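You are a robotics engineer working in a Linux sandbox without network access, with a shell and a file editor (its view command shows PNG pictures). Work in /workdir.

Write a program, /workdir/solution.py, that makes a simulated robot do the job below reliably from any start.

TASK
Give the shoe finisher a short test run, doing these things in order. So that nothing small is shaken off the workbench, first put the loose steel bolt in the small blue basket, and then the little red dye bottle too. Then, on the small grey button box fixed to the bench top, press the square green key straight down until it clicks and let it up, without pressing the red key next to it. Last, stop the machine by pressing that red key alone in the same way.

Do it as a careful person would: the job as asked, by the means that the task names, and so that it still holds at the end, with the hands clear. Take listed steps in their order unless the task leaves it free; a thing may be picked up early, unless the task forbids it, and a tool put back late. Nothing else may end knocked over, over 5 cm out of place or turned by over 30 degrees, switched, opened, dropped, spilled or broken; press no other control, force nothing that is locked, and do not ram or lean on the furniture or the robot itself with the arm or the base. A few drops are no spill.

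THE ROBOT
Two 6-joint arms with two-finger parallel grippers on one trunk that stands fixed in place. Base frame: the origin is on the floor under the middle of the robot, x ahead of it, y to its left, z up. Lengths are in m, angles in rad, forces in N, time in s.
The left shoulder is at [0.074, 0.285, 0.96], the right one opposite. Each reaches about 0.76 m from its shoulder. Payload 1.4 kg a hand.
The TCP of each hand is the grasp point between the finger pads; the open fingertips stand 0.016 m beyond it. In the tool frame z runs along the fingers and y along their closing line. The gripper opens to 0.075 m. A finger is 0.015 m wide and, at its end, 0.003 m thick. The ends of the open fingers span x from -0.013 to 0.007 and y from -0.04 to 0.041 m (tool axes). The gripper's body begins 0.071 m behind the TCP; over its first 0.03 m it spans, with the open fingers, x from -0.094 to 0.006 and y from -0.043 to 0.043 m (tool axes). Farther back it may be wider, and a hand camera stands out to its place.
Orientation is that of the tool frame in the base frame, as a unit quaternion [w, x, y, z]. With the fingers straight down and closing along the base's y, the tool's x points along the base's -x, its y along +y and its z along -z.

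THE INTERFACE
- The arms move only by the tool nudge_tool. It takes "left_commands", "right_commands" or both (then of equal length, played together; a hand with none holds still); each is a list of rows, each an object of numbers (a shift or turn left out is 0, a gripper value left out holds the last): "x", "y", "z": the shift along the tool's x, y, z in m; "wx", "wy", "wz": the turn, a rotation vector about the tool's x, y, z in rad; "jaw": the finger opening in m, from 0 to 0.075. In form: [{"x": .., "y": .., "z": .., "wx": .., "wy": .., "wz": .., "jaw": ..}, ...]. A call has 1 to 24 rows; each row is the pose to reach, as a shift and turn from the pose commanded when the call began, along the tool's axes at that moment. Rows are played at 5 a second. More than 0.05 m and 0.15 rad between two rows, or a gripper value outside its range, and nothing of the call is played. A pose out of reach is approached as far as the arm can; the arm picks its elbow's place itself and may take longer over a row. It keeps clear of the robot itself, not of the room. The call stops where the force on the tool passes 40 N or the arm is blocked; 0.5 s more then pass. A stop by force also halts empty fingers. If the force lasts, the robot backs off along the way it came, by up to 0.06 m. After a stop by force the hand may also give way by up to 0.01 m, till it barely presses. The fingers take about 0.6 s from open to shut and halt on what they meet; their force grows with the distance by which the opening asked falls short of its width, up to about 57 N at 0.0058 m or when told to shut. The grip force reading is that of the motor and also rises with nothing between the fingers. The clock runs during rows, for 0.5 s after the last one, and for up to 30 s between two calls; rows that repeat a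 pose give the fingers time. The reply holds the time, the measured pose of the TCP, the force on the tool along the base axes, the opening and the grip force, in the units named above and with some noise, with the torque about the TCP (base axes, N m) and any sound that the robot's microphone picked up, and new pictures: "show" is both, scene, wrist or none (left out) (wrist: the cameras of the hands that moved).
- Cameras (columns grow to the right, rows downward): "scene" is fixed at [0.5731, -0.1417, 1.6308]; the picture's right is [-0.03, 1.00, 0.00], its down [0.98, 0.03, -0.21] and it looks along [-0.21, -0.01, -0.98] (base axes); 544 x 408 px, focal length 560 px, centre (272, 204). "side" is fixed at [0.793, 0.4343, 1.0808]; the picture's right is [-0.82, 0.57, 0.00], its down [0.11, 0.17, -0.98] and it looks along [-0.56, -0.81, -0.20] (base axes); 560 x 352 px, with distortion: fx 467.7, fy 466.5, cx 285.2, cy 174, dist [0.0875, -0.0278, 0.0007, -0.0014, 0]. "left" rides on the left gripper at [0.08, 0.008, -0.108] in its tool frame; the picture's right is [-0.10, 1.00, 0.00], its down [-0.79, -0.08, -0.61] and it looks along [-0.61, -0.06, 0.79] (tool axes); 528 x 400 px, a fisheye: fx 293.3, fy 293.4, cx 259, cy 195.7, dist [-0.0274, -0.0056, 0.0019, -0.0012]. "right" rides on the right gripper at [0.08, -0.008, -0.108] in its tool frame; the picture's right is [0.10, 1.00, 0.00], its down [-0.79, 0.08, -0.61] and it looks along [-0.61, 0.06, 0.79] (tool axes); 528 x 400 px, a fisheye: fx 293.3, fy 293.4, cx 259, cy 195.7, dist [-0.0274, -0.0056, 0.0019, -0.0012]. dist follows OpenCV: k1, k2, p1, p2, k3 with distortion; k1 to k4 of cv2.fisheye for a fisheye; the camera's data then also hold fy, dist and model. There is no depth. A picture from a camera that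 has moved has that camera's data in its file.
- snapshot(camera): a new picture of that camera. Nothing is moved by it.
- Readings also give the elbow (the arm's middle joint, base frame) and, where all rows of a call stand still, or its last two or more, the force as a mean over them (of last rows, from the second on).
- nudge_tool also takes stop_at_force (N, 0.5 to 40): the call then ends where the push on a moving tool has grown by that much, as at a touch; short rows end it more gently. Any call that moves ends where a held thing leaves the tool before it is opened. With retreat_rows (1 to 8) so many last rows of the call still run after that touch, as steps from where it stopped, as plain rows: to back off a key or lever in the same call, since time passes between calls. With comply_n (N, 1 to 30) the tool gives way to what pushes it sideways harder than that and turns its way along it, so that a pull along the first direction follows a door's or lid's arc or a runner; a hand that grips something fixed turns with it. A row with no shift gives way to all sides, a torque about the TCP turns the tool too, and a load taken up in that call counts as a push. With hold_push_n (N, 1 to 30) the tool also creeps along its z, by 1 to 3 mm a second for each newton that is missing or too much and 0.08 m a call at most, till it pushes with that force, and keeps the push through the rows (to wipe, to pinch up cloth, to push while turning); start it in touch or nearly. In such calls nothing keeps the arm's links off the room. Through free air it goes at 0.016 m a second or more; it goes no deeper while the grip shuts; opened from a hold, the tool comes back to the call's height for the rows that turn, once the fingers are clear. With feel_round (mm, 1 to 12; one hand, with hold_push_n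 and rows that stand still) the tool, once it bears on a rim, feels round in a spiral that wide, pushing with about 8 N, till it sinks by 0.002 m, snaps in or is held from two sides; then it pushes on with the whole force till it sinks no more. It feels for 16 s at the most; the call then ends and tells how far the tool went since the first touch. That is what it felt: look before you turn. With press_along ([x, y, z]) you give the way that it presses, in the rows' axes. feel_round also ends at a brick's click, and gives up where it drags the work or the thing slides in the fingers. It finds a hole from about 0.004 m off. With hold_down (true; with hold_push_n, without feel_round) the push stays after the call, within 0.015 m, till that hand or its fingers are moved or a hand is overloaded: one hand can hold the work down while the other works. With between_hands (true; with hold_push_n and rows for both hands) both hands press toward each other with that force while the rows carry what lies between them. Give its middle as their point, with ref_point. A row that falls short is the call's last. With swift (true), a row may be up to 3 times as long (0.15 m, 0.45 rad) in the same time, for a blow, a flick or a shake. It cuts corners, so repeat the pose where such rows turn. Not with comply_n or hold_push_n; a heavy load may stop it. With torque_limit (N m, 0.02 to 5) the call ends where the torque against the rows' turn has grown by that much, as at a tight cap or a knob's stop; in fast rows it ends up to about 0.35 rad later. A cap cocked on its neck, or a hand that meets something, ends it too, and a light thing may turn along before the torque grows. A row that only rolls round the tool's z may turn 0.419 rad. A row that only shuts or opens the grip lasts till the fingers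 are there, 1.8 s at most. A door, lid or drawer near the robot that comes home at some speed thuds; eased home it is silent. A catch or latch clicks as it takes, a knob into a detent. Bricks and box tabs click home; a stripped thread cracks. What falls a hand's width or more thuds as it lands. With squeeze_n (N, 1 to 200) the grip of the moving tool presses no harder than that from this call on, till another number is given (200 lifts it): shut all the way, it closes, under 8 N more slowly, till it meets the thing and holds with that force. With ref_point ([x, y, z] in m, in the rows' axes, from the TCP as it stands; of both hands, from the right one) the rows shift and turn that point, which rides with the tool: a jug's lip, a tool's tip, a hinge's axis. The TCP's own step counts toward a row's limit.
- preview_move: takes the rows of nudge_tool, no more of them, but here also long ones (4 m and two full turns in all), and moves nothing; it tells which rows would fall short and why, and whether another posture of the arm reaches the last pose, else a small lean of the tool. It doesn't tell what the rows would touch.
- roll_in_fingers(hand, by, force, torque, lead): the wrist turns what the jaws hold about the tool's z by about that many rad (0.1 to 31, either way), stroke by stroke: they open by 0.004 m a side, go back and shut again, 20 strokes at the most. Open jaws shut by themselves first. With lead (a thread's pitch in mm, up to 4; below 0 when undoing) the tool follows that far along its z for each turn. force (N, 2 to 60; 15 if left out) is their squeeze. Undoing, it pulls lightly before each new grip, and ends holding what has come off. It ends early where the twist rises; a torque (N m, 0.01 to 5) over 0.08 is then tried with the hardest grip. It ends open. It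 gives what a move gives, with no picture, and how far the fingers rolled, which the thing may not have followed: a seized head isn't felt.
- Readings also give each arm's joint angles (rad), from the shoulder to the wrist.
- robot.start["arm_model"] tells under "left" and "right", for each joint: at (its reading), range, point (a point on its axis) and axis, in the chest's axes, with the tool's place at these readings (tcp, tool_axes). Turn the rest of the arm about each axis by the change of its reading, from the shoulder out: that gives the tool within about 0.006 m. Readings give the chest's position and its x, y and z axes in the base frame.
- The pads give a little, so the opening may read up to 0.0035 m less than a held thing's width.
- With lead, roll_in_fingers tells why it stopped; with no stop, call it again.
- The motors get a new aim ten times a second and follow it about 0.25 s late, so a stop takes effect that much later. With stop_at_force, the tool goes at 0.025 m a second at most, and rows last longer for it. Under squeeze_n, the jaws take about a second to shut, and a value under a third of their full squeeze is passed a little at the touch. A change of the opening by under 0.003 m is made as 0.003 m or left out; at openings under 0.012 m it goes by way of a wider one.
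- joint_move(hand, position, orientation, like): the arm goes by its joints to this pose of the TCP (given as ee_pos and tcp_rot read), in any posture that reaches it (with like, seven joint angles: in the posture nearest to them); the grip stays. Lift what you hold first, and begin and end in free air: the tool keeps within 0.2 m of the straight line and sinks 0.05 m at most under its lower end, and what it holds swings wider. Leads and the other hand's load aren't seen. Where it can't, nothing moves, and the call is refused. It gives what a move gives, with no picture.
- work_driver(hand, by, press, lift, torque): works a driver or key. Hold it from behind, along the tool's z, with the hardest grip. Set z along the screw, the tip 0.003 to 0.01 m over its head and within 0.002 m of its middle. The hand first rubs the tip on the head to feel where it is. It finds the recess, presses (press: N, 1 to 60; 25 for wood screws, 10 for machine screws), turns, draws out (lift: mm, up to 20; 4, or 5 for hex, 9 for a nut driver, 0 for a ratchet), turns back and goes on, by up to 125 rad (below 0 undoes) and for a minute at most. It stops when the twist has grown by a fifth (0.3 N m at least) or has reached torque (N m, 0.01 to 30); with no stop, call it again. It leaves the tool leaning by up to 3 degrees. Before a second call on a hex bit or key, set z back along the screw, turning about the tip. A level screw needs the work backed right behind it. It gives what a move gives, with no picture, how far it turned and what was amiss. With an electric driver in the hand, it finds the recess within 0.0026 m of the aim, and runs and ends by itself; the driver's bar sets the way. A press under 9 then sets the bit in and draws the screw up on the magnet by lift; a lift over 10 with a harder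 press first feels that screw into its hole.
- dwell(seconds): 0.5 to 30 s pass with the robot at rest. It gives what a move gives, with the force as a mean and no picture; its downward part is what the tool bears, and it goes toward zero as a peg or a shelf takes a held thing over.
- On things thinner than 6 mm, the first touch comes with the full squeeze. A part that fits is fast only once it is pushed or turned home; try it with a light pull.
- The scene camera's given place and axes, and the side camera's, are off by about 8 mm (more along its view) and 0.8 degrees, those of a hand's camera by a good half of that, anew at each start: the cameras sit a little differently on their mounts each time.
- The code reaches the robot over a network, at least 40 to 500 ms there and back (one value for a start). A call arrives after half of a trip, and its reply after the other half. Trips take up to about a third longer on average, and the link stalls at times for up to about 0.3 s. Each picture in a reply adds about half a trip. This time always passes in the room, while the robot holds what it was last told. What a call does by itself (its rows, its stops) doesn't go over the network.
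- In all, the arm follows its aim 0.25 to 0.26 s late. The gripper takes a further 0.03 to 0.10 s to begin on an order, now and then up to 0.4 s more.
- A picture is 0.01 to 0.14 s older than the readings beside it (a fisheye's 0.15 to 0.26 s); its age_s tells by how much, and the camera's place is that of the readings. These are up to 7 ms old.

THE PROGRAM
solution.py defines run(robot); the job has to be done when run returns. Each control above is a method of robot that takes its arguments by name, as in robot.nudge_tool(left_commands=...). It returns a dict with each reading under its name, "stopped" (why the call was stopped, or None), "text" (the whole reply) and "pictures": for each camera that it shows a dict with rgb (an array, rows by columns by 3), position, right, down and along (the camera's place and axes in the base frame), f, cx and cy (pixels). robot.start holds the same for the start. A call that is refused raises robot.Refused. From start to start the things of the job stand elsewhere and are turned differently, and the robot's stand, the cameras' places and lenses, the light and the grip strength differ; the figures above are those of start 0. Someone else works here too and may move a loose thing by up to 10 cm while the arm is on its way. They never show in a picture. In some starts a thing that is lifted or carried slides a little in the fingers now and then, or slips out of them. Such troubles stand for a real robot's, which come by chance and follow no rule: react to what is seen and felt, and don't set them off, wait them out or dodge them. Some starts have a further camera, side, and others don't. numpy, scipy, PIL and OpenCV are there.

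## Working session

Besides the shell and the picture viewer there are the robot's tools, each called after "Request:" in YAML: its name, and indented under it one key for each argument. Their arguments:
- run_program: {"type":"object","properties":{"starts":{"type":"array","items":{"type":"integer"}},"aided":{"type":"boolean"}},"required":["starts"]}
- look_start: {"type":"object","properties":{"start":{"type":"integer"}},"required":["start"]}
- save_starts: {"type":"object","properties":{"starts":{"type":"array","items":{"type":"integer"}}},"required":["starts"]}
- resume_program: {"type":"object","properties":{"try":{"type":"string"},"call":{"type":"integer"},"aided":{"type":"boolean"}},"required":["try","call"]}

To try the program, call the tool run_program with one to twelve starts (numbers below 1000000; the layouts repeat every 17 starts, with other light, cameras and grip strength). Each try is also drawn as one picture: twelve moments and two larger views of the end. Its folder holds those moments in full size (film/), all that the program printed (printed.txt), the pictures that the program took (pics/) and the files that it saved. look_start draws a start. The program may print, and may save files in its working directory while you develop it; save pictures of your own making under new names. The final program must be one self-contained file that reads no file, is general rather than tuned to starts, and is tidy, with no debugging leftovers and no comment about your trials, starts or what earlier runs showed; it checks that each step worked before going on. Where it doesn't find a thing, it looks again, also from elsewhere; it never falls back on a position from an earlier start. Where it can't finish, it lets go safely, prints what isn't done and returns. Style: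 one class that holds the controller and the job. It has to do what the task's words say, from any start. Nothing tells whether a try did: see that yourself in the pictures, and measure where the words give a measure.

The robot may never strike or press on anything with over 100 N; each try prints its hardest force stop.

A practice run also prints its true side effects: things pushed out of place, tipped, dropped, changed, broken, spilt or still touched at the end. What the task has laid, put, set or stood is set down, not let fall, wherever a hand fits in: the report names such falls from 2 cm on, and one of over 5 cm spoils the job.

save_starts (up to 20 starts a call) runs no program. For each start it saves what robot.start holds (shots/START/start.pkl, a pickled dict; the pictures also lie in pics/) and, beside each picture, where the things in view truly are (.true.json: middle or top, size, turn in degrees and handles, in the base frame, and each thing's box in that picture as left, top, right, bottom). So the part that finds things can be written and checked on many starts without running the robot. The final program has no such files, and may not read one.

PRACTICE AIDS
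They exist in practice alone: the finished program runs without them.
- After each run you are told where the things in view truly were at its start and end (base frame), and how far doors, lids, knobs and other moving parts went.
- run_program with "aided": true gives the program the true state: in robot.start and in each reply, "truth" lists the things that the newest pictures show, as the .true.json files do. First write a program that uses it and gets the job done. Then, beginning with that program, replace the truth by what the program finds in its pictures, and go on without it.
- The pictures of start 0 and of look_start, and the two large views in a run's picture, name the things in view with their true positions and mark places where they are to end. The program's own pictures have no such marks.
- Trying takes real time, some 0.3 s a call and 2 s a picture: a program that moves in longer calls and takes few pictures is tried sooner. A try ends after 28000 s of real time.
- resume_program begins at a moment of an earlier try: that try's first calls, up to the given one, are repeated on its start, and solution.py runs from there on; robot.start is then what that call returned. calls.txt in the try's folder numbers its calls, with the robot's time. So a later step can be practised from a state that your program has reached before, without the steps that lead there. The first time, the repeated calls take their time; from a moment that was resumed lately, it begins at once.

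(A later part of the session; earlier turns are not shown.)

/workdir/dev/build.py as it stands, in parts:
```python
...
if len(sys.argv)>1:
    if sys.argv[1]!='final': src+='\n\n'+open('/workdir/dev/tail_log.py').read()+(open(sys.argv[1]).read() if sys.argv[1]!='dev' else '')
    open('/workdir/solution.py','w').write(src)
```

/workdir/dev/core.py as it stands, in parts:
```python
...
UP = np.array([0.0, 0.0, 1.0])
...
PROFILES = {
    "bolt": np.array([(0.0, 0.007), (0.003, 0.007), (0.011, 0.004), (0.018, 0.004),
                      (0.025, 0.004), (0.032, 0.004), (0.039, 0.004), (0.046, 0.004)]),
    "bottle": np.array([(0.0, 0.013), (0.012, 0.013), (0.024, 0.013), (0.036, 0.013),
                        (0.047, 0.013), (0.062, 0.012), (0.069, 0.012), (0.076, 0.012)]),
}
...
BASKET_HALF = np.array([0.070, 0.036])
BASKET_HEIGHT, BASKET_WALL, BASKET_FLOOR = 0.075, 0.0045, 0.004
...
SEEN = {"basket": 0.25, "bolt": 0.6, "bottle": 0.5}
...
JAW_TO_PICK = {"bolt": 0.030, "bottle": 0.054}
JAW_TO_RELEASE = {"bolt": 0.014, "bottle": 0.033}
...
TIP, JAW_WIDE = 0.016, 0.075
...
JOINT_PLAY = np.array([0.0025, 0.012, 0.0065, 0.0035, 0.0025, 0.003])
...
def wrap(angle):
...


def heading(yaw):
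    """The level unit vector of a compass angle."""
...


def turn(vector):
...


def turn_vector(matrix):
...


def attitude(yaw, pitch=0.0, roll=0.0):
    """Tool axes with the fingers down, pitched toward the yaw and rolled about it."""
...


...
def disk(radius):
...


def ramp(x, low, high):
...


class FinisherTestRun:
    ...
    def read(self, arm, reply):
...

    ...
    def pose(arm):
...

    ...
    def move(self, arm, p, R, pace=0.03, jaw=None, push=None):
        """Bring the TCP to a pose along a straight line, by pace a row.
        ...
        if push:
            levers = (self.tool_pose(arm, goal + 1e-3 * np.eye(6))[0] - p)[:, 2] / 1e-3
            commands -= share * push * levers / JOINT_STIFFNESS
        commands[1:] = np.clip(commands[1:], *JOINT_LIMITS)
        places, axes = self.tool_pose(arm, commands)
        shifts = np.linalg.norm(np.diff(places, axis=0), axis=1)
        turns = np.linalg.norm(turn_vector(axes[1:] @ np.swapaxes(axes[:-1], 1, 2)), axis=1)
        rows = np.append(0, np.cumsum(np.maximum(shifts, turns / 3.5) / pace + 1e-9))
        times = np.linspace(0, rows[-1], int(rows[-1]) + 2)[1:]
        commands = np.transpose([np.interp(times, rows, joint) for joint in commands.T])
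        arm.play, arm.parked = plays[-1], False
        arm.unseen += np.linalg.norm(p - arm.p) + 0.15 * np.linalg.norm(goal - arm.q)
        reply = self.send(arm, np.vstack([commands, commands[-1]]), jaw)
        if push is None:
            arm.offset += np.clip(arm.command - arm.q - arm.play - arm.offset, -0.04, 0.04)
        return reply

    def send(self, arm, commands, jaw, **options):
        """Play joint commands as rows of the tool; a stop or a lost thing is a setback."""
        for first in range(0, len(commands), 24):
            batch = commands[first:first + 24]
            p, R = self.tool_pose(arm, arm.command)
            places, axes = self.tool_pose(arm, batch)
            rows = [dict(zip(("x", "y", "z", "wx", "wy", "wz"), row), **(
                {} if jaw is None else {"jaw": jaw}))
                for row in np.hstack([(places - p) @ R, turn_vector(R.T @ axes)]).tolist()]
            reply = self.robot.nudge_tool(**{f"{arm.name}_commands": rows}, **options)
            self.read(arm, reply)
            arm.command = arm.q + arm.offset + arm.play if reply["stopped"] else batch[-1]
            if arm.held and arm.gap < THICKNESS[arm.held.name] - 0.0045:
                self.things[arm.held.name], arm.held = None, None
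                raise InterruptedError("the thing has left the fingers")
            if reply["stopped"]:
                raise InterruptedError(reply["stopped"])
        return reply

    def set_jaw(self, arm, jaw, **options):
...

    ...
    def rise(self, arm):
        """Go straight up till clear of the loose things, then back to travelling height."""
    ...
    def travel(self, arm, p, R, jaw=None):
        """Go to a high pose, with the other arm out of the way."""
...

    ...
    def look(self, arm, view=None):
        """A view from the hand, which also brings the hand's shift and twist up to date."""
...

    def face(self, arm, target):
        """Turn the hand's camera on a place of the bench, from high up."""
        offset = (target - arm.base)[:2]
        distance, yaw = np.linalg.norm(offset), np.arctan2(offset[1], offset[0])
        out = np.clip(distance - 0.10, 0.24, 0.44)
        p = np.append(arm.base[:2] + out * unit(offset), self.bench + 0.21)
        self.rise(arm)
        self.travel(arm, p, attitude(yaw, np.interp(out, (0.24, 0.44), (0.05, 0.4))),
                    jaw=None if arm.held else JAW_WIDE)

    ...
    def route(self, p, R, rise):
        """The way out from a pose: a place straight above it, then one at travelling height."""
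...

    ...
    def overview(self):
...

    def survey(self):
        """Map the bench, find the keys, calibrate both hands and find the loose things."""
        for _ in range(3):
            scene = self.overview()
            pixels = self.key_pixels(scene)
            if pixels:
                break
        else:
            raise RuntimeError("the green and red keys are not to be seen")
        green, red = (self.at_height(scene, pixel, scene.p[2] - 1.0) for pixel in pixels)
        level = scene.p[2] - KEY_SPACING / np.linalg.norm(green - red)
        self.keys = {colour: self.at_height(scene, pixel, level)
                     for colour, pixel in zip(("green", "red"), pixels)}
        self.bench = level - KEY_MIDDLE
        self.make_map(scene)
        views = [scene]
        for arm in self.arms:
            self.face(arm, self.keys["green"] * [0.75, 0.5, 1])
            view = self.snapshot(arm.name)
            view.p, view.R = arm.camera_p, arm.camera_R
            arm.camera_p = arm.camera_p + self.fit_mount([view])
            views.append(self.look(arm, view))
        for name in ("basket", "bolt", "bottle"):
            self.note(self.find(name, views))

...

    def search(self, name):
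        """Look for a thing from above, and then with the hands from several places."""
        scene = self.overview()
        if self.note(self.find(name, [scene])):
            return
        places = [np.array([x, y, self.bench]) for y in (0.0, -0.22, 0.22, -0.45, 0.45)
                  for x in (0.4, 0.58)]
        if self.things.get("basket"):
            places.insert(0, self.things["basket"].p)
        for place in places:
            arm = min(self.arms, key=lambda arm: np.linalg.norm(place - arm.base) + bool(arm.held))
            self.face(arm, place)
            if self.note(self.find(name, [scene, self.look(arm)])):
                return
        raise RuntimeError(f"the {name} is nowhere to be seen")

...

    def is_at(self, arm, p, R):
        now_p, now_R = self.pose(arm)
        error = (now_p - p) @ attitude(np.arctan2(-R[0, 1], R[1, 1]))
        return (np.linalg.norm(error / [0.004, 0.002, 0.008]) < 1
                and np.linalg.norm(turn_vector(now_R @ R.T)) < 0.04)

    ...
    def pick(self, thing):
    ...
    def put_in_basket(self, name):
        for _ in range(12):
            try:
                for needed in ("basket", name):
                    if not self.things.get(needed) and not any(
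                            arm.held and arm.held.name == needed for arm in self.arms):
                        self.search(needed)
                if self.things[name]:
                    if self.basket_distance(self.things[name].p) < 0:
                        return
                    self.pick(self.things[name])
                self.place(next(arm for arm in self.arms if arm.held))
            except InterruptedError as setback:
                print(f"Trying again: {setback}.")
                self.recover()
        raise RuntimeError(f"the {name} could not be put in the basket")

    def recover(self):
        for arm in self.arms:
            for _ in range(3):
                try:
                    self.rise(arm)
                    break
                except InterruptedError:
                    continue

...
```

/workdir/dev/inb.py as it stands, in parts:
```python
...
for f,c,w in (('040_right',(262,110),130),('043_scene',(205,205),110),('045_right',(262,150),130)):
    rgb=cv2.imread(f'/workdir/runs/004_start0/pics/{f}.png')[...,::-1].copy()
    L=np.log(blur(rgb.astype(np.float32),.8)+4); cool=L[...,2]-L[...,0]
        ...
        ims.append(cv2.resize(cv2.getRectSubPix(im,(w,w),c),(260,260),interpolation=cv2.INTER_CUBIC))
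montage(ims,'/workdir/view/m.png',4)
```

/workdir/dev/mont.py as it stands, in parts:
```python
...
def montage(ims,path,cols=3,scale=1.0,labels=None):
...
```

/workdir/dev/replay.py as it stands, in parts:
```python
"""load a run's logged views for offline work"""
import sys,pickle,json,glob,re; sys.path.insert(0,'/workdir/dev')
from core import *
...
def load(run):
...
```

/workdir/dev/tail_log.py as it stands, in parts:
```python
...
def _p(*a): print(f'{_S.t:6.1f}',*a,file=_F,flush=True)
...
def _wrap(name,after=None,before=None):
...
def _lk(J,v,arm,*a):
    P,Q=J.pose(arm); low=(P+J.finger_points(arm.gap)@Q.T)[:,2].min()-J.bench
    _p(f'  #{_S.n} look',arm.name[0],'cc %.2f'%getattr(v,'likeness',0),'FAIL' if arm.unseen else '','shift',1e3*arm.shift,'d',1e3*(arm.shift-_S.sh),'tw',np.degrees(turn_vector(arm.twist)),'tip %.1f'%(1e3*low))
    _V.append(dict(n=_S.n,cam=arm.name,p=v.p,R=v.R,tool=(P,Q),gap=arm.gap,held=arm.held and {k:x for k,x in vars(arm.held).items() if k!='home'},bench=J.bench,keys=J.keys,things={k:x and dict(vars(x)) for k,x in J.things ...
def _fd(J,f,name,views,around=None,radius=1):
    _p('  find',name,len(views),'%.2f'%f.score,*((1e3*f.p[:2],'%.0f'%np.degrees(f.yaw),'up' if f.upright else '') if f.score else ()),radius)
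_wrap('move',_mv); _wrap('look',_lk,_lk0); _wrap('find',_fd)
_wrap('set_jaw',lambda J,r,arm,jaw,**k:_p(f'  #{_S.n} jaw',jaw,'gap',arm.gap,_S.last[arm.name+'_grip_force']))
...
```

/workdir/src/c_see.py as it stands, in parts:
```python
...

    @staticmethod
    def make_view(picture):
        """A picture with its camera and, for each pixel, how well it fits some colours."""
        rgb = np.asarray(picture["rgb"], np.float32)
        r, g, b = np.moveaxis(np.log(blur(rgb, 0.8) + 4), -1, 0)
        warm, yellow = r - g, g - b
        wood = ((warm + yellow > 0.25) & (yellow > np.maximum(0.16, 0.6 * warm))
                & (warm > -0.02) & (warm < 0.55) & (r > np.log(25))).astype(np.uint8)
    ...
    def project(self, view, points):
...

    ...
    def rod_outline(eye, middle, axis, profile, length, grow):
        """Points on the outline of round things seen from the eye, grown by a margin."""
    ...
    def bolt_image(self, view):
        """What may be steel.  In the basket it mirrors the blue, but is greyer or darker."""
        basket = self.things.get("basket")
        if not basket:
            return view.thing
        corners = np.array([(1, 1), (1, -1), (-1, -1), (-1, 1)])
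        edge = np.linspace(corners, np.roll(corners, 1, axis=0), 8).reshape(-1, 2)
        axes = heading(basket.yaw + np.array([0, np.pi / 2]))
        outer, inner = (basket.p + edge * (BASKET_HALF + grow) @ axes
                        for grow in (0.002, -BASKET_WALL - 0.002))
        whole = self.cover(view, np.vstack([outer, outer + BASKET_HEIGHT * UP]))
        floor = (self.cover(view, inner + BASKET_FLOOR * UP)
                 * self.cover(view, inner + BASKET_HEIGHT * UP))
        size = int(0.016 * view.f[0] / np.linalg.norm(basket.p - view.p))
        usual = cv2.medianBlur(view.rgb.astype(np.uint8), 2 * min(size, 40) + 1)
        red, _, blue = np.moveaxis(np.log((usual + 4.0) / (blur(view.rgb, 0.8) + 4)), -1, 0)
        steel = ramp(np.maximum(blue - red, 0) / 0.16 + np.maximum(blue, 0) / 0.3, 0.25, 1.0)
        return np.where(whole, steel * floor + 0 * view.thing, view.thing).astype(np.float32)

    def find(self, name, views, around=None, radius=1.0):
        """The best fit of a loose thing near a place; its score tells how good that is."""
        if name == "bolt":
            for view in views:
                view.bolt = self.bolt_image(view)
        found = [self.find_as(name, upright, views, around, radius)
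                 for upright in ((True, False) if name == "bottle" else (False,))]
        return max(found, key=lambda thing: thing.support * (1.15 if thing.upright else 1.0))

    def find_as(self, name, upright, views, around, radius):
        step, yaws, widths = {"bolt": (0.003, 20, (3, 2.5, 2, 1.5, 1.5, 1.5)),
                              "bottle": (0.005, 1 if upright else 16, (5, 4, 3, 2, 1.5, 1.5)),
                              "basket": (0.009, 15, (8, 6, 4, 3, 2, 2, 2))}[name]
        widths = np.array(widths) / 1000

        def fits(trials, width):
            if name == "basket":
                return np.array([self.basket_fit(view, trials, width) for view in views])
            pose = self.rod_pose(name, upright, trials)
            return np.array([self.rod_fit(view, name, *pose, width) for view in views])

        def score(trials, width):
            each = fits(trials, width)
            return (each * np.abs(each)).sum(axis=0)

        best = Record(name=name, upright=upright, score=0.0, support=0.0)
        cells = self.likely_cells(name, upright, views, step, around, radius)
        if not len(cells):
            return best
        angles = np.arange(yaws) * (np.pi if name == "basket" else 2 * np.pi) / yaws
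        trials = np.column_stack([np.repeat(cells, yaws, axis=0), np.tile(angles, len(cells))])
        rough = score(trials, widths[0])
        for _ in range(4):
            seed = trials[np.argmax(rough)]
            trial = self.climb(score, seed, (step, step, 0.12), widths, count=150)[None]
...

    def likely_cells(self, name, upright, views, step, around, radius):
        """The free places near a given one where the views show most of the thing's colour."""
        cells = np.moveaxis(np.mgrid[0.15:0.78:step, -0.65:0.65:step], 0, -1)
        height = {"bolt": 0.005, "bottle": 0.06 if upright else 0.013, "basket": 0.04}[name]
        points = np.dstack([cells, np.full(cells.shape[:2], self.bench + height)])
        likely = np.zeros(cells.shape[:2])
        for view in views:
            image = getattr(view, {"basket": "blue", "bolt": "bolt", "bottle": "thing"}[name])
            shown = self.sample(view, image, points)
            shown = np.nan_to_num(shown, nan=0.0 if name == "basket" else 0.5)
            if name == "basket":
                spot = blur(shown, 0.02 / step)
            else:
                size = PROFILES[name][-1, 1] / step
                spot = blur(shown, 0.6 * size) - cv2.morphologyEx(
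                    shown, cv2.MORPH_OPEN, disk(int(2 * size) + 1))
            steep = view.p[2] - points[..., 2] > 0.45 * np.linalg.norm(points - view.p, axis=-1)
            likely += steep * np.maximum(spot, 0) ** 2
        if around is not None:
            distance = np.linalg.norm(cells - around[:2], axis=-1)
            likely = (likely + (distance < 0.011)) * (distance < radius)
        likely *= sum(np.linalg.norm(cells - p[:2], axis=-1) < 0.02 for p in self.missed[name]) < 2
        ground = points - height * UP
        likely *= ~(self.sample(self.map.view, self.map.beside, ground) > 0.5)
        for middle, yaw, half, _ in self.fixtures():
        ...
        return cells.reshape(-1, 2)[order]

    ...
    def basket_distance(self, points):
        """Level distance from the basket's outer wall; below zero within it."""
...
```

```bash
cd /workdir && tail -n +16 runs/005_start0/log.txt | cut -c1-170 | sed 's/ tw \[[^]]*\]//; s/shift \[[^]]*\] //'
```

```text
  18.9   #9 move r [ 430.1 -141.8  165. ] err [1.  4.5 4.2] 0.4d  gap 30.4
  18.9   #10 look r cc 0.81  d [-4.7  0.6 -1.1] tip 150.5
  18.9   find bolt 1 0.97 [ 456.4 -140.5] 183  0.02
  21.6   #11 move r [ 451.8 -140.8   41.2] err [-1.1  1.4 -1.3] 0.6d  gap 30.4
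  21.6   #12 look r cc 0.72  d [-0.1 -1.  -1.6] tip 20.9
  21.6   find bolt 1 0.22 [ 434.  -145.6] 196  0.02
  23.8   #13 move r [ 450.6 -140.5   91. ] err [ 1.  -0.8  1.7] 0.4d  gap 30.4
  25.3   #14 move r [ 437.8 -141.1  165. ] err [ 0.5 -3.1 -1. ] 0.5d  gap 30.4
  25.3   #15 look r cc 0.81  d [ 1.4 -0.9  0.6] tip 147.2
  25.3   find bolt 2 0.38 [ 575.7 -100.4] 90  0.15
  25.3 SEARCH bolt
  29.1   #17 move r [ 250.  -420.   252.5] err [-0.1  2.6  3.8] 0.6d  gap 30.4
  29.1   find bolt 1 0.93 [ 399.7 -157.8] 208  1
  29.1 EXC pick the bolt is not where it was
  29.1 PICK bolt
  29.1 APPROACH bolt right cost 0.0 [27.7 -0.6  0. ] [0. 0. 0.]
  32.2   #19 move r [ 399.5 -158.   165. ] err [ 0.8  1.1 -5. ] 0.8d  gap 30.4
  32.2   #20 look r cc 0.77  d [2.9 1.1 0.6] tip 144.1
  32.2   find bolt 1 0.76 [ 401.  -157.8] 205  0.02
  35.1   #21 move r [ 400.2 -158.1   39.9] err [ 1.5 -1.5  4.1] 0.2d  gap 30.4
  35.1   #22 look r cc 0.73  d [-2.1 -1.  -0.4] tip 27.4
  35.1   find bolt 1 0.73 [ 401.7 -157.8] 207  0.02
  36.6   #23 move r [ 400.9 -158.2   39.9] err [ 1.   0.2 -2.2] 0.4d  gap 30.4
  36.6   #24 look r cc 0.73  d [ 0.7 -2.   0.1] tip 21.7
  36.6   find bolt 1 0.78 [ 401.1 -157.5] 209  0.02
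  38.0   #25 move r [ 400.3 -157.9   39.9] err [-1.5 -0.8  0.2] 0.5d  gap 30.4
  38.0   #26 look r cc 0.71  d [ 0.6  0.3 -0.7] tip 23.1
  38.0   find bolt 1 0.74 [ 401.8 -157.6] 206  0.02
  39.7   #27 move r [ 401.  -158.    39.9] err [-0.8  0.3 -0.6] 0.3d  gap 30.4
  39.7   #28 look r cc 0.72  d [-1.4  1.5 -0.2] tip 23.0
  39.7   find bolt 1 0.76 [ 401.7 -157.6] 206  0.02
  41.1   #29 move r [ 400.9 -158.    39.9] err [-0.9 -0.1  0.3] 0.3d  gap 30.4
  42.5   #30 move r [ 400.9 -158.    16.1] err [ 1.2 -1.   2. ] 0.5d push 0 F [-0.8, -0.1, 1.5] dq [ 2.3  7.3 -3.4  2.1 -3.9 -2.3] gap 30.4
  43.8   #31 move r [ 400.9 -158.    11.1] err [-0.5 -0.6  3.5] 0.2d push 0 F [-5.6, -1.8, 4.2] dq [  0.1   6.5   3.2 -13.5  -1.7   1.7] gap 30.4
  45.0   #32 move r [ 400.9 -158.     6.1] err [-0.6 -0.3  8.3] 0.2d push 0 F [-3.1, -0.8, 5.4] dq [ -0.6  17.    5.6 -26.3  -1.7   1. ] gap 30.4
  45.0   #33 look r cc 0.68  d [ 0.7 -1.5  1. ] tip -0.8
  47.4   #34 jaw 0.0 gap 0.0067 40.9
  49.7   #35 move r [ 402.1 -160.    91. ] err [ 0.4  0.5 -0.9] 0.3d  gap 6.7
  51.1   #36 move r [ 402.3 -159.7  165. ] err [ 1.1 -0.2  0.9] 0.2d  gap 6.7
  51.1 PLACE right
  51.1 APPROACH basket right cost 1.3 [-15.3   6.    0.4] [24.  -1.  -6.5]
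  54.6   #37 move r [ 376.4 -252.4  165. ] err [-1.4 -0.5  0.4] 0.5d  gap 6.7
  54.6   #38 look r cc 0.87  d [-4.6  1.3  1.3] tip 149.8
  54.6   find basket 1 0.67 [ 404.4 -261.9] 161  0.02
  56.7   #39 move r [ 380.2 -252.6  107.6] err [-0.5  0.7 -1.9] 0.3d  gap 6.7
  56.7   #40 look r cc 0.87  d [-0.6 -0.5 -0.2] tip 88.8
  56.7   find basket 1 0.47 [ 402.4 -261.4] -19  0.02
  58.9   #41 move r [ 378.2 -252.3   56.1] err [0.4 0.5 0.3] 0.2d  gap 6.7
  58.9   #42 look r cc 0.85  d [-0.1 -1.3 -0.8] tip 39.0
  60.9   #43 move r [ 378.2 -252.3   31.1] err [ 2.1 -1.4  0.2] 0.2d push 0 F [-0.6, 0.3, 0.5] dq [ 5.2 -7.2 13.2 -9.   1.9  5.2] gap 6.7
  60.9   #44 look r cc 0.83  d [-0.   0.5 -0.1] tip 14.5
  62.6   #45 jaw 0.014 gap 0.0139 0.1
  64.6   #46 move r [ 378.2 -252.3   61.1] err [0.8 0.  1.5] 0.2d  gap 13.9
  65.9   #47 move r [ 379.1 -252.2   91. ] err [-0.9  0.1 -0.8] 0.0d  gap 13.9
  67.3   #48 move r [ 375.2 -251.3  165. ] err [-0.  -2.   0.2] 0.4d  gap 13.9
  67.3   #49 look r cc 0.87  d [0.6 0.5 0.9] tip 149.3
  67.3   find basket 1 0.68 [ 404.3 -262.2] 162  0.02
  67.3   find bolt 1 0.63 [ 440.3 -246. ] 161  0.07
  67.3 PICK bottle
  67.3 APPROACH bottle right cost 0.2 [-0.  19.5  0. ] [0. 0. 0.]
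  70.2   #50 move r [493.8 -81.5 165. ] err [-3.3  3.1 -0.5] 0.4d  gap 53.9
  70.2   #51 look r cc 0.83  d [ 2.6  2.8 -3.6] tip 143.3
  70.2   find bottle 1 0.77 [510.  -81.6] 2 up 0.02
  72.5   #52 move r [505.4 -81.6 102.4] err [ 2.9 -0.9 -0.6] 0.5d  gap 53.9
  72.5   #53 look r cc 0.77  d [-1.2  1.3  0.3] tip 84.6
  72.5   find bottle 1 0.78 [509.  -81.9] 11 up 0.02
  74.5   #54 move r [504.4 -81.9  57.4] err [-2.8 -1.3 -3.3] 0.5d  gap 53.9
  74.5   #55 look r cc 0.69  d [ 0.5 -1.4 -0.1] tip 36.5
  78.1   #56 jaw 0.0 gap 0.0252 15.9
  80.5   #57 move r [502.4 -84.8 135. ] err [ 1.9 -0.2  2. ] 0.1d  gap 25.2
  81.5   #58 move r [497.3 -84.8 165. ] err [ 0.6 -0.9 -2.2] 0.2d  gap 25.2
  81.5 PLACE right
  81.5 APPROACH basket right cost 0.1 [72.  19.1 -0.2] [20.2 -0.6 22.7]
  86.3   #59 move r [ 381.9 -265.4  165. ] err [-1.4  0.5  1.2] 0.5d  gap 25.2
  86.3   #60 look r cc 0.79  d [5.2 1.3 2.5] tip 151.0
  86.3   find basket 1 0.83 [ 403.3 -258. ] 163  0.02
  88.0   #61 move r [ 382.1 -257.9  140.9] err [ 1.1 -1.5  1. ] 0.2d  gap 25.2
  88.0   #62 look r cc 0.78  d [-0.1  0.2  0.3] tip 124.6
  88.0   find basket 1 0.81 [ 404.8 -257.7] 162  0.02
  90.6   #63 move r [ 383.7 -257.2   77.9] err [-1.4  0.8 -1.2] 0.4d  gap 25.2
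  90.6   #64 look r cc 0.58  d [-0.2 -1.1 -0.5] tip 58.7
  92.2   #65 move r [ 383.7 -257.2   57.9] err [ 2.9  5.4 12. ] 1.5d push 0 F [-2.9, -0.6, 9.1] dq [ -4.7  28.4  13.1 -23.1  19.7  -8.5] gap 25.2
  93.4   #66 move r [ 383.7 -257.2   52.9] err [ 6.   9.5 14.4] 2.9d push 0 F [-3.1, 1.7, 10.8] dq [ -4.4  29.   20.2 -20.7  42.6  -9. ] gap 25.5
  94.7   #67 move r [ 383.7 -257.2   47.9] err [ 6.3  9.4 19.1] 2.9d push 0 F [-3.8, 0.7, 13.8] dq [ -4.   40.2  26.9 -38.9  42.6  -8.5] gap 25.5
  94.7   #68 look r cc 0.55  d [-1.1  2.2  0.5] tip 49.9
  96.4   #69 jaw 0.033 gap 0.0333 0.0
  98.7   #70 move r [ 383.7 -257.2   87.9] err [1.5 1.  0.4] 0.8d  gap 33.3
 100.2   #71 move r [ 381.1 -268.5  165. ] err [-0.7  0.1  2.4] 0.4d  gap 33.3
 100.2   #72 look r cc 0.76  d [ 1.  -1.4 -0.3] tip 149.6
 100.2   find basket 1 0.99 [ 402.6 -258.1] 163  0.02
 100.2   find bottle 1 0.42 [ 386.6 -238.2] 157  0.07
 100.2 SEARCH bottle
 103.6   #73 move r [ 250.  -420.   252.5] err [-0.8 -3.9  0.5] 0.7d  gap 33.3
 103.6   find bottle 1 0.77 [ 383.1 -246.9] 146  1
 103.6 PRESS_KEY green
 108.2   #75 move r [ 576.4 -114.   165. ] err [-2.9  5.8 -3.8] 0.6d  gap 0.0
 108.2   #76 look r cc 0.82  d [-2.2 -1.3 -2.1] tip 141.6
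 110.4   #77 move r [ 595.  -110.3   88.4] err [-0.5 -1.1  2.7] 0.5d  gap 0.0
 110.4   #78 look r cc 0.82  d [-2.  3. -1.] tip 72.6
 111.8   #79 move r [ 595.  -110.3   88.4] err [ 0.5  2.3 -0.1] 0.3d  gap 0.0
 111.8   #80 look r cc 0.82  d [ 0.1  0.3 -0. ] tip 70.9
 113.2   #81 move r [ 595.  -110.3   88.4] err [ 0.9 -0.9 -0.3] 0.1d  gap 0.0
 113.2   #82 look r cc 0.83  d [-0.3 -0.  -0.6] tip 70.1
 115.3   #83 move r [ 595.  -110.3   68.4] err [-1.4  0.5  2.4] 0.3d push 0 F [-2.6, -1.2, 3.3] dq [ -1.4   3.4   4.3 -11.7   1.1   2.3] gap 0.0
 115.3   #84 look r cc 0.83  d [ 0.7 -1.8  0.8] tip 54.2
 116.9   #85 move r [ 595.  -110.3   68.4] err [-1.  -0.3  0.4] 0.2d push 3 F [-2.4, -1.8, 5.4] dq [-1.  29.2 -1.9 12.2 -0.8 -1.7] gap 0.0
 116.9   #86 look r cc 0.83  d [ 0.2 -1.   0.5] tip 51.9
 118.6    !! 87 nudge_tool None click
 118.6   #87 move r [ 595.  -110.3   68.4] err [-1.2 -1.3 -2.5] 0.3d push 6 F [-4.5, -2.2, 6.2] dq [-0.1 46.5  7.4 21.2 -0.2 -1.7] gap 0.0
 118.6   #88 look r cc 0.83  d [0.5 0.  1.1] tip 49.6
 120.3   #89 move r [ 595.  -110.3   74.4] err [ 1.1 -0.2  5.8] 0.3d push 0 F [-0.3, -1.3, 1.1] dq [  0.4   5.9  10.2 -10.8  -1.9   1.2] gap 0.0
 121.8   #90 move r [ 595.  -110.3   88.4] err [-1.3 -0.6 -3.1] 0.5d  gap 0.0
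 122.9   #91 move r [ 593.7 -110.9   91. ] err [0.4 0.3 1.4] 0.1d  gap 0.0
 124.3   #92 move r [ 576.1 -114.5  165. ] err [-1.4  0.1 -3.9] 0.3d  gap 0.0
 124.3 PRESS_KEY red
 126.3   #93 move r [ 576.2 -163.7  165. ] err [-2.   0.6  3. ] 0.2d  gap 0.0
 126.3   #94 look r cc 0.82  d [-2.3  2.8 -1.8] tip 148.8
 128.6   #95 move r [ 595.1 -163.7   88.4] err [6.  0.8 3.2] 1.0d  gap 0.0
 128.6   #96 look r cc 0.80  d [0.  0.7 0.8] tip 75.0
 130.0   #97 move r [ 595.1 -163.7   88.4] err [-4.6 -1.4 -9.9] 1.2d  gap 0.0
 130.0   #98 look r cc 0.79  d [-0.4 -0.9 -1. ] tip 60.1
 131.3   #99 move r [ 595.1 -163.7   88.4] err [0.7 0.9 5.4] 0.4d  gap 0.0
 131.3   #100 look r cc 0.80  d [ 0.6 -0.2 -0.2] tip 76.2
 133.7   #101 move r [ 595.1 -163.7   68.4] err [2.2 0.7 4.4] 0.6d push 0 F [0.6, -0.3, 1.6] dq [-1.3  4.4  6.2 -0.2 -3.2  1.7] gap 0.0
 133.7   #102 look r cc 0.78  d [ 0.1 -0.5  1.2] tip 56.6
 135.5   #103 move r [ 595.1 -163.7   68.4] err [1.5 0.9 1.2] 0.4d push 3 F [-4.9, -0.7, 3.6] dq [-0.9 21.  14.  10.2  0.6 -1.9] gap 0.0
 135.5   #104 look r cc 0.79  d [ 0.6 -0.9  0.8] tip 53.0
 137.2    !! 105 nudge_tool None click
 137.2   #105 move r [ 595.1 -163.7   68.4] err [ 1.9  0.1 -1.4] 0.4d push 6 F [-6.7, -1.6, 5.3] dq [ 0.5 36.6 25.2 20.7  2.   0.6] gap 0.0
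 137.2   #106 look r cc 0.78  d [ 0.2 -0.3  1. ] tip 50.6
 139.2   #107 move r [ 595.1 -163.7   74.4] err [ 1.5 -0.6  0.7] 0.6d push 0 F [1.5, 0.2, -1.8] dq [ 0.3  4.  -7.2 11.7 -5.1  0.6] gap 0.0
 140.4   #108 move r [ 595.1 -163.7   88.4] err [-0.6 -0.6 -2.4] 0.2d  gap 0.0
 141.9   #109 move r [ 576.2 -164.2  165. ] err [ 3.6 -3.4 -0.6] 0.1d  gap 0.0
 141.9 WITHDRAW
 145.1   #110 move r [ 250.  -420.   252.5] err [-1.6 -0.8  0.2] 0.9d  gap 0.0
 145.1 cpu 14
```

```bash
cd /workdir && cat > dev/show.py <<'EOF'
"""show.py RUN scale cols n[:name] ... : logged views with fits"""
import sys; sys.path.insert(0,'/workdir/dev')
from replay import *; from mont import montage
J,V,view,S=load(sys.argv[1]); ims=[];lab=[]
def dots(im,w,P,c):
    for u in J.project(w,P.reshape(-1,3)): cv2.circle(im,tuple(np.rint(u*4).astype(int)),4,c,-1,cv2.LINE_AA,2)
for a in sys.argv[4:]:
    n,*nm=a.split(':')
    if n[0]=='s': w=S[int(n[1:])]; view(V[-1])
    else: v=[v for v in V if v['n']==int(n)][0]; w=view(v)
    im=w.rgb.astype(np.uint8); l=n
    for name in nm:
        if name in('F',):
            continue
        ar=J.things['basket'].p if name.endswith('*') else J.things[name].p if J.things.get(name) else None
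        f=J.find(name.strip('*'),[w],ar,.07 if name.endswith('*') else .03 if ar is not None else 1); l+=f' {name} {f.score:.2f}'; print(n,name,f.score,1e3*getattr(f,'p',np.zeros(3)),np.degrees(getattr(f,'yaw',0)),f.upright)
        if f.score and f.name!='basket': pr=PROFILES[f.name]; dots(im,w,J.rod_outline(w.p,f.p[None],f.axis[None],pr,pr[-1,0],0),(0,255,0))
        elif f.score:
            c=np.array([(1,1),(1,-1),(-1,-1),(-1,1)]); e=f.p+np.linspace(c,np.roll(c,1,0),8).reshape(-1,2)*BASKET_HALF@heading(f.yaw+np.array([0,np.pi/2])); dots(im,w,e,(255,0,0)); dots(im,w,e+BASKET_HEIGHT*UP,(0,255,0))
    ims.append(im); lab.append(l)
    if 'F' in nm: ims.append((255*np.nan_to_num(np.dstack([w.red,getattr(w,'bolt',w.thing)*.7,w.blue]),nan=.4)).astype(np.uint8)); lab.append('')
montage(ims,'/workdir/view/m.png',int(sys.argv[3]),float(sys.argv[2]),lab)
EOF
python dev/show.py 005_start0 0.8 3 49:bolt*:F 40:basket 22:bolt:F 62:basket
```

```text
49 bolt* 0.6248675 [ 440.1 -245.9  757. ] 160.65464300219077 False
40 basket 0.4664464571025491 [ 402.8 -261.7  747.5] 161.01123793292535 False
22 bolt 0.7100782 [ 401.4 -157.7  753. ] 208.14202410322167 False
62 basket 0.8142784519716912 [ 404.7 -257.8  747.5] 161.75858392103214 False
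```

View /workdir/view/m.png

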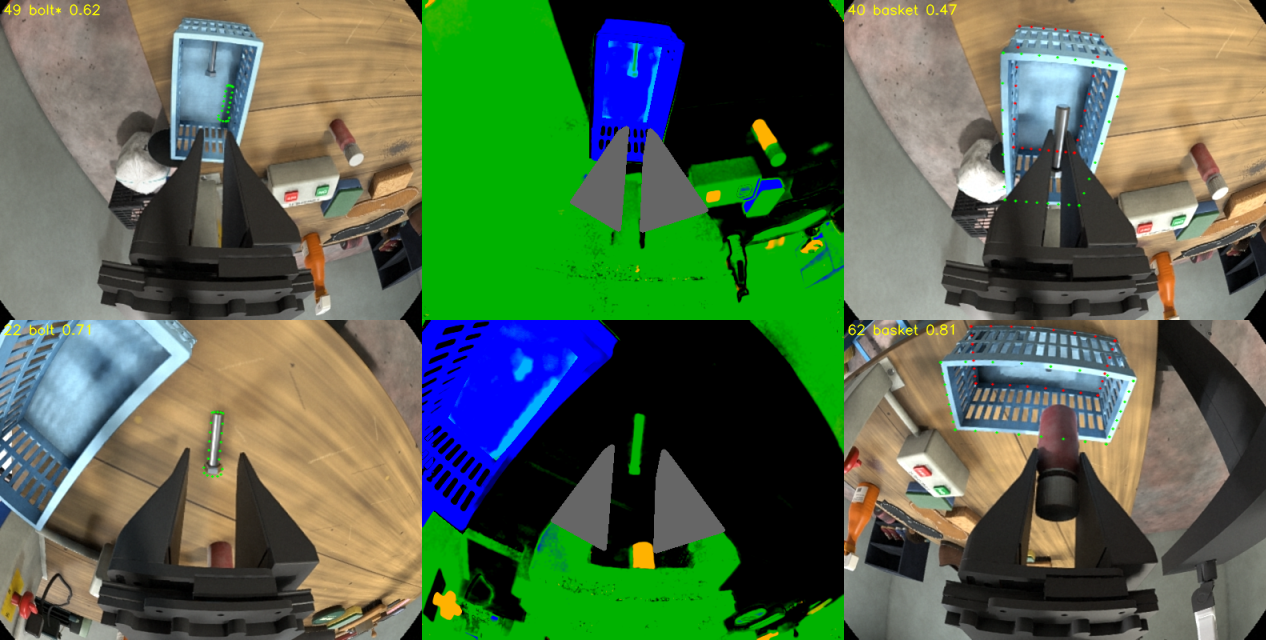

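```bash
cd /workdir && python - <<'EOF'
s=open('src/c_see.py').read()
a=s.index("        steel = ramp(np.maximum(blue - red"); b=s.index("    def find(self, name")
s=s[:a]+'''        greyer = ramp(blue - red, 0.03, 0.12) * floor
        steel = greyer + ramp(blue, 0.05, 0.25) * cv2.dilate(greyer, disk(size // 4))
        steel = np.where(floor * np.isfinite(view.thing), np.minimum(steel, 1.0), np.nan)
        return np.where(whole, steel, view.thing).astype(np.float32)

'''+s[b:]
s=s.replace('''    def find(self, name, views, around=None, radius=1.0):
        """The best fit of a loose thing near a place; its score tells how good that is."""
''','''    def find(self, name, views, expected=None):
        """The best fit of a loose thing, near its expected place if there is one, or None."""
''')
a=s.index("        found = [self.find_as("); b=s.index("        step, yaws, widths")
s=s[:a]+'''        best = max((self.find_as(name, upright, views, expected)
                    for upright in ((True, False) if name == "bottle" else (False,))),
                   key=lambda thing: thing.support * (1.15 if thing.upright else 1.0))
        if best.support and expected is not None and np.linalg.norm(best.p - expected) < 0.025:
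            return best if best.score > 0.65 * SEEN[name] else None
        return best if best.score > SEEN[name] else None

    def find_as(self, name, upright, views, expected):
'''+s[b:]
s=s.replace('''            return (each * np.abs(each)).sum(axis=0)
''','''            return (each * np.abs(each)).sum(axis=0) * (1 + self.nearness(trials, expected))
''')
s=s.replace("views, step, around, radius)","views, step, expected)")
s=s.replace('''        if around is not None:
            distance = np.linalg.norm(cells - around[:2], axis=-1)
            likely = (likely + (distance < 0.011)) * (distance < radius)
''','''        if expected is not None:
            distance = np.linalg.norm(cells - expected[:2], axis=-1)
            likely = (likely + (distance < 0.011)) * (distance < 0.14)
''')
s=s.replace('''    def likely_cells(''','''    @staticmethod
    def nearness(places, expected):
        if expected is None:
            return 0.0
        return 0.6 * np.exp(-np.square((places[:, :2] - expected[:2]) / 0.03).sum(axis=1))

    def likely_cells(''')
s=s.replace("shown = np.nan_to_num(shown, nan=0.0 if name == \"basket\" else 0.5)","shown = np.nan_to_num(shown, nan=0.3)")
open('src/c_see.py','w').write(s)

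s=open('src/d_arm.py').read()
s=s.replace('''        times = np.linspace(0, rows[-1], int(rows[-1]) + 2)[1:]
''','''        easing = rows[-1] - min(rows[-1], 1.0) * np.array([0.4, 0.12, 0.0, 0.0])
        times = np.append(np.linspace(0, easing[0], int(easing[0]) + 2)[1:], easing[1:])
''').replace("self.send(arm, np.vstack([commands, commands[-1]]), jaw)","self.send(arm, commands, jaw)")
s=s.replace('''            arm.offset += np.clip(arm.command - arm.q - arm.play - arm.offset, -0.04, 0.04)
''','''            lag = np.clip(arm.command - arm.q - arm.offset - arm.play, -0.04, 0.04)
            play = np.clip(arm.play + 0.6 * lag, -JOINT_PLAY, JOINT_PLAY)
            arm.offset, arm.play = arm.offset + lag - (play - arm.play), play
''')
a=s.index("    def face(")
s=s[:a]+'''    def face(self, arm, target, spin=0.0):
        """Turn the hand's camera on a place of the bench, from high up; spin turns it aside."""
        offset = (target - arm.base) * [1, 1, 0]
        yaw = np.arctan2(offset[1], offset[0])
        out = np.clip(np.linalg.norm(offset) - 0.10 * np.cos(spin), 0.24, 0.44)
        tilt = np.interp(out, (0.24, 0.44), (0.05, 0.2 + 0.2 * np.cos(spin)))
        p = np.append((arm.base + out * heading(yaw))[:2], self.bench + 0.21)
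        self.rise(arm)
        self.travel(arm, p, attitude(yaw, tilt) @ turn(-spin * UP),
                    jaw=None if arm.held else JAW_WIDE)
'''
open('src/d_arm.py','w').write(s)

s=open('src/f_job.py').read()
a=s.index("        for name in (\"basket\", \"bolt\", \"bottle\"):"); b=s.index("    def is_at(")
s=s[:a]+'''        for name in self.things:
            self.things[name] = self.find(name, views)

    def track(self, name, views):
        """Bring a thing's place up to date if the views show it near where it was, if anywhere."""
        old = self.things[name]
        new = self.find(name, views, old and old.p)
        if new and old and name == "basket":
            turned = wrap(2 * (new.yaw - old.yaw)) / 2
            new.yaw = old.yaw + turned
            for inner in filter(None, (self.things["bolt"], self.things["bottle"])):
                if self.basket_distance(inner.p) < 0:
                    inner.p, inner.yaw = new.p + turn(turned * UP) @ (inner.p - old.p), inner.yaw + turned
        self.things[name] = new or old
        return new

    def search(self, name, places=None):
        """Look for a thing from above, then with a hand at the basket and all over the bench."""
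        scene = self.overview()
        if name != "basket" and self.things["basket"]:
            self.track("basket", [scene])
        if self.track(name, [scene]):
            return True
        sights = [(self.things["basket"].p, spin) for spin in (0.0, 1.5, -1.5) if self.things["basket"]]
        if not self.things[name]:
            sights += [(np.array([x, y, self.bench]), 0.0)
                       for y in (0.0, -0.22, 0.22, -0.45, 0.45) for x in (0.38, 0.56)]
        for place, spin in sights:
            arm = min(self.arms, key=lambda arm: np.linalg.norm(place - arm.base) + bool(arm.held))
            self.face(arm, place, spin)
            if self.track(name, [scene, self.look(arm)]):
                return True
        return False

    def approach(self, plan, name):
        """Bring the hand just above its planned pose, which follows the thing as it is seen."""
        arm = plan.arm
        self.travel(arm, self.route(plan.p, plan.R, plan.rise)[1], plan.R,
                    jaw=None if arm.held else JAW_TO_PICK[name])
        for step in range(5):
            old = self.things[name]
            new = self.track(name, [self.look(arm)])
            if not new:
                self.missed[name].append(old.p)
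                self.things[name] = None
                raise InterruptedError(f"the {name} is not where it was")
            turned = 0.0 if new.upright else wrap(2 * (new.yaw - old.yaw)) / 2
            if abs(turned) > 0.25 or np.linalg.norm(new.p - old.p) > 0.015:
                raise InterruptedError(f"the {name} has moved")
            plan.p = new.p + turn(turned * UP) @ (plan.p - old.p)
            plan.R = turn(turned * UP) @ plan.R
            if step and self.is_at(arm, plan.p + plan.rise * UP, plan.R):
                return
            self.move(arm, plan.p + plan.rise * UP, plan.R, pace=0.02)

'''+s[b:]
s=s.replace("def search(self, name, places=None)","def search(self, name)")
a=s.index("        arm.held = None\n        self.set_jaw(arm, JAW_TO_RELEASE"); b=s.index("    def recover(")
s=s[:a]+'''        (p, R), held, arm.held = self.pose(arm), arm.held, None
        self.set_jaw(arm, JAW_TO_RELEASE[name])
        axis = R @ held.axis
        self.things[name] = Record(name=name, upright=held.upright, p=p + R @ held.p, axis=axis,
                                   yaw=np.arctan2(axis[1], axis[0]))
        self.move(arm, plan.p + 0.03 * UP, plan.R, pace=0.008)
        self.rise(arm)
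        views = [self.look(arm), self.overview()]
        self.track("basket", views)
        if not self.track(name, views) and not self.search(name):
            print(f"The {name} was let go inside the basket, but is hidden there.")

    def put_in_basket(self, name):
        for _ in range(12):
            try:
                holder = next((arm for arm in self.arms if arm.held), None)
                for needed in ("basket",) if holder else ("basket", name):
                    if not self.things[needed] and not self.search(needed):
                        raise RuntimeError(f"the {needed} is nowhere to be seen")
                if holder:
                    self.place(holder)
                elif self.basket_distance(self.things[name].p) > 0:
                    self.pick(self.things[name])
                else:
                    return
            except InterruptedError as setback:
                print(f"Trying again: {setback}.")
                self.recover()
        raise RuntimeError(f"the {name} could not be put in the basket")

'''+s[b:]
s=s.replace("for _ in range(12):","for _ in range(20):")
open('src/f_job.py','w').write(s)

s=open('dev/tail_log.py').read()
a=s.index("def _fd("); b=s.index("_wrap('move'")
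s=s[:a]+'''def _fd(J,f,name,views,expected=None):
    _p('  find',name,len(views),*(('%.2f'%f.score,1e3*f.p[:2],'%.0f'%np.degrees(f.yaw),'up' if f.upright else '','' if expected is None else 'off %.1f'%(1e3*np.linalg.norm((f.p-expected)[:2]))) if f else ('NONE',)))
'''+s[b:]
s=s.replace("'shift',1e3*arm.shift,'d',1e3*(arm.shift-_S.sh),'tw',np.degrees(turn_vector(arm.twist)),","'d',1e3*(arm.shift-_S.sh),")
open('dev/tail_log.py','w').write(s)
s=open('dev/show.py').read()
a=s.index("        ar=J.things"); b=s.index("        if f.score and f.name")
s=s[:a]+'''        ar=J.things[name].p if J.things.get(name) else None
        f=J.find(name,[w],ar)
        if not f: l+=f' {name} none'; continue
        l+=f' {name} {f.score:.2f}'; print(n,name,f.score,1e3*f.p,np.degrees(f.yaw),f.upright)
'''+s[b:]
open('dev/show.py','w').write(s)
EOF
python dev/build.py dev && cat > /tmp/t.py <<'EOF'
import sys; sys.path.insert(0,'/workdir/dev')
from replay import *
import core; core.SEEN['bolt']=.1
for run,n0 in (('004_start0',33),('005_start0',49)):
  J,V,view,S=load(run)
  for v in V:
    if n0<=v['n']<=n0+23:
        w=view(v); f=J.find('bolt',[w],J.things['basket'].p); print(v['n'],*(('%.2f'%f.score,1e3*f.p,np.degrees(f.yaw).round()) if f else ()))
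  for s in S[1:3]:
    f=J.find('bolt',[s]); print('%.2f'%f.score,1e3*f.p,np.degrees(f.yaw))
EOF
python /tmp/t.py
```

```text
33 0.90 [ 378.9 -249.6  757. ] 174.0
37 0.44 [ 380.3 -251.3  757. ] 1.0
39 0.87 [ 376.  -248.3  757. ] 176.0
40 0.87 [ 375.7 -248.3  757. ] 176.0
45 0.47 [ 379.6 -249.5  757. ] -7.0
47 0.26 [ 459.4 -233.7  753. ] 346.0
48 0.26 [ 458.9 -233.5  753. ] 346.0
53 0.44 [ 379.5 -249.6  757. ] -7.0
55 0.39 [ 378.3 -249.2  757. ] 177.0
56 0.39 [ 377.6 -249.2  757. ] 177.0
0.97 [ 375.3 -249.3  757. ] 174.23089018040702
0.96 [ 375.3 -249.1  757. ] 173.49302238173854
49 0.58 [ 376.5 -251.2  757. ] 164.0
51 0.19 [ 537.3 -325.6  753. ] 0.0
53
55
60 0.40 [ 377.3 -250.   757. ] -6.0
62 0.27 [ 278.  -263.9  753. ] 85.0
64 0.31 [ 280.7 -234.4  753. ] 89.0
68 0.26 [ 279.8 -250.6  753. ] 84.0
72 0.31 [ 277.6 -256.5  753. ] 272.0
0.38 [ 604.  -229.4  753. ] 93.30895745026886
0.93 [ 399.7 -157.8  753. ] 207.51838725412
```

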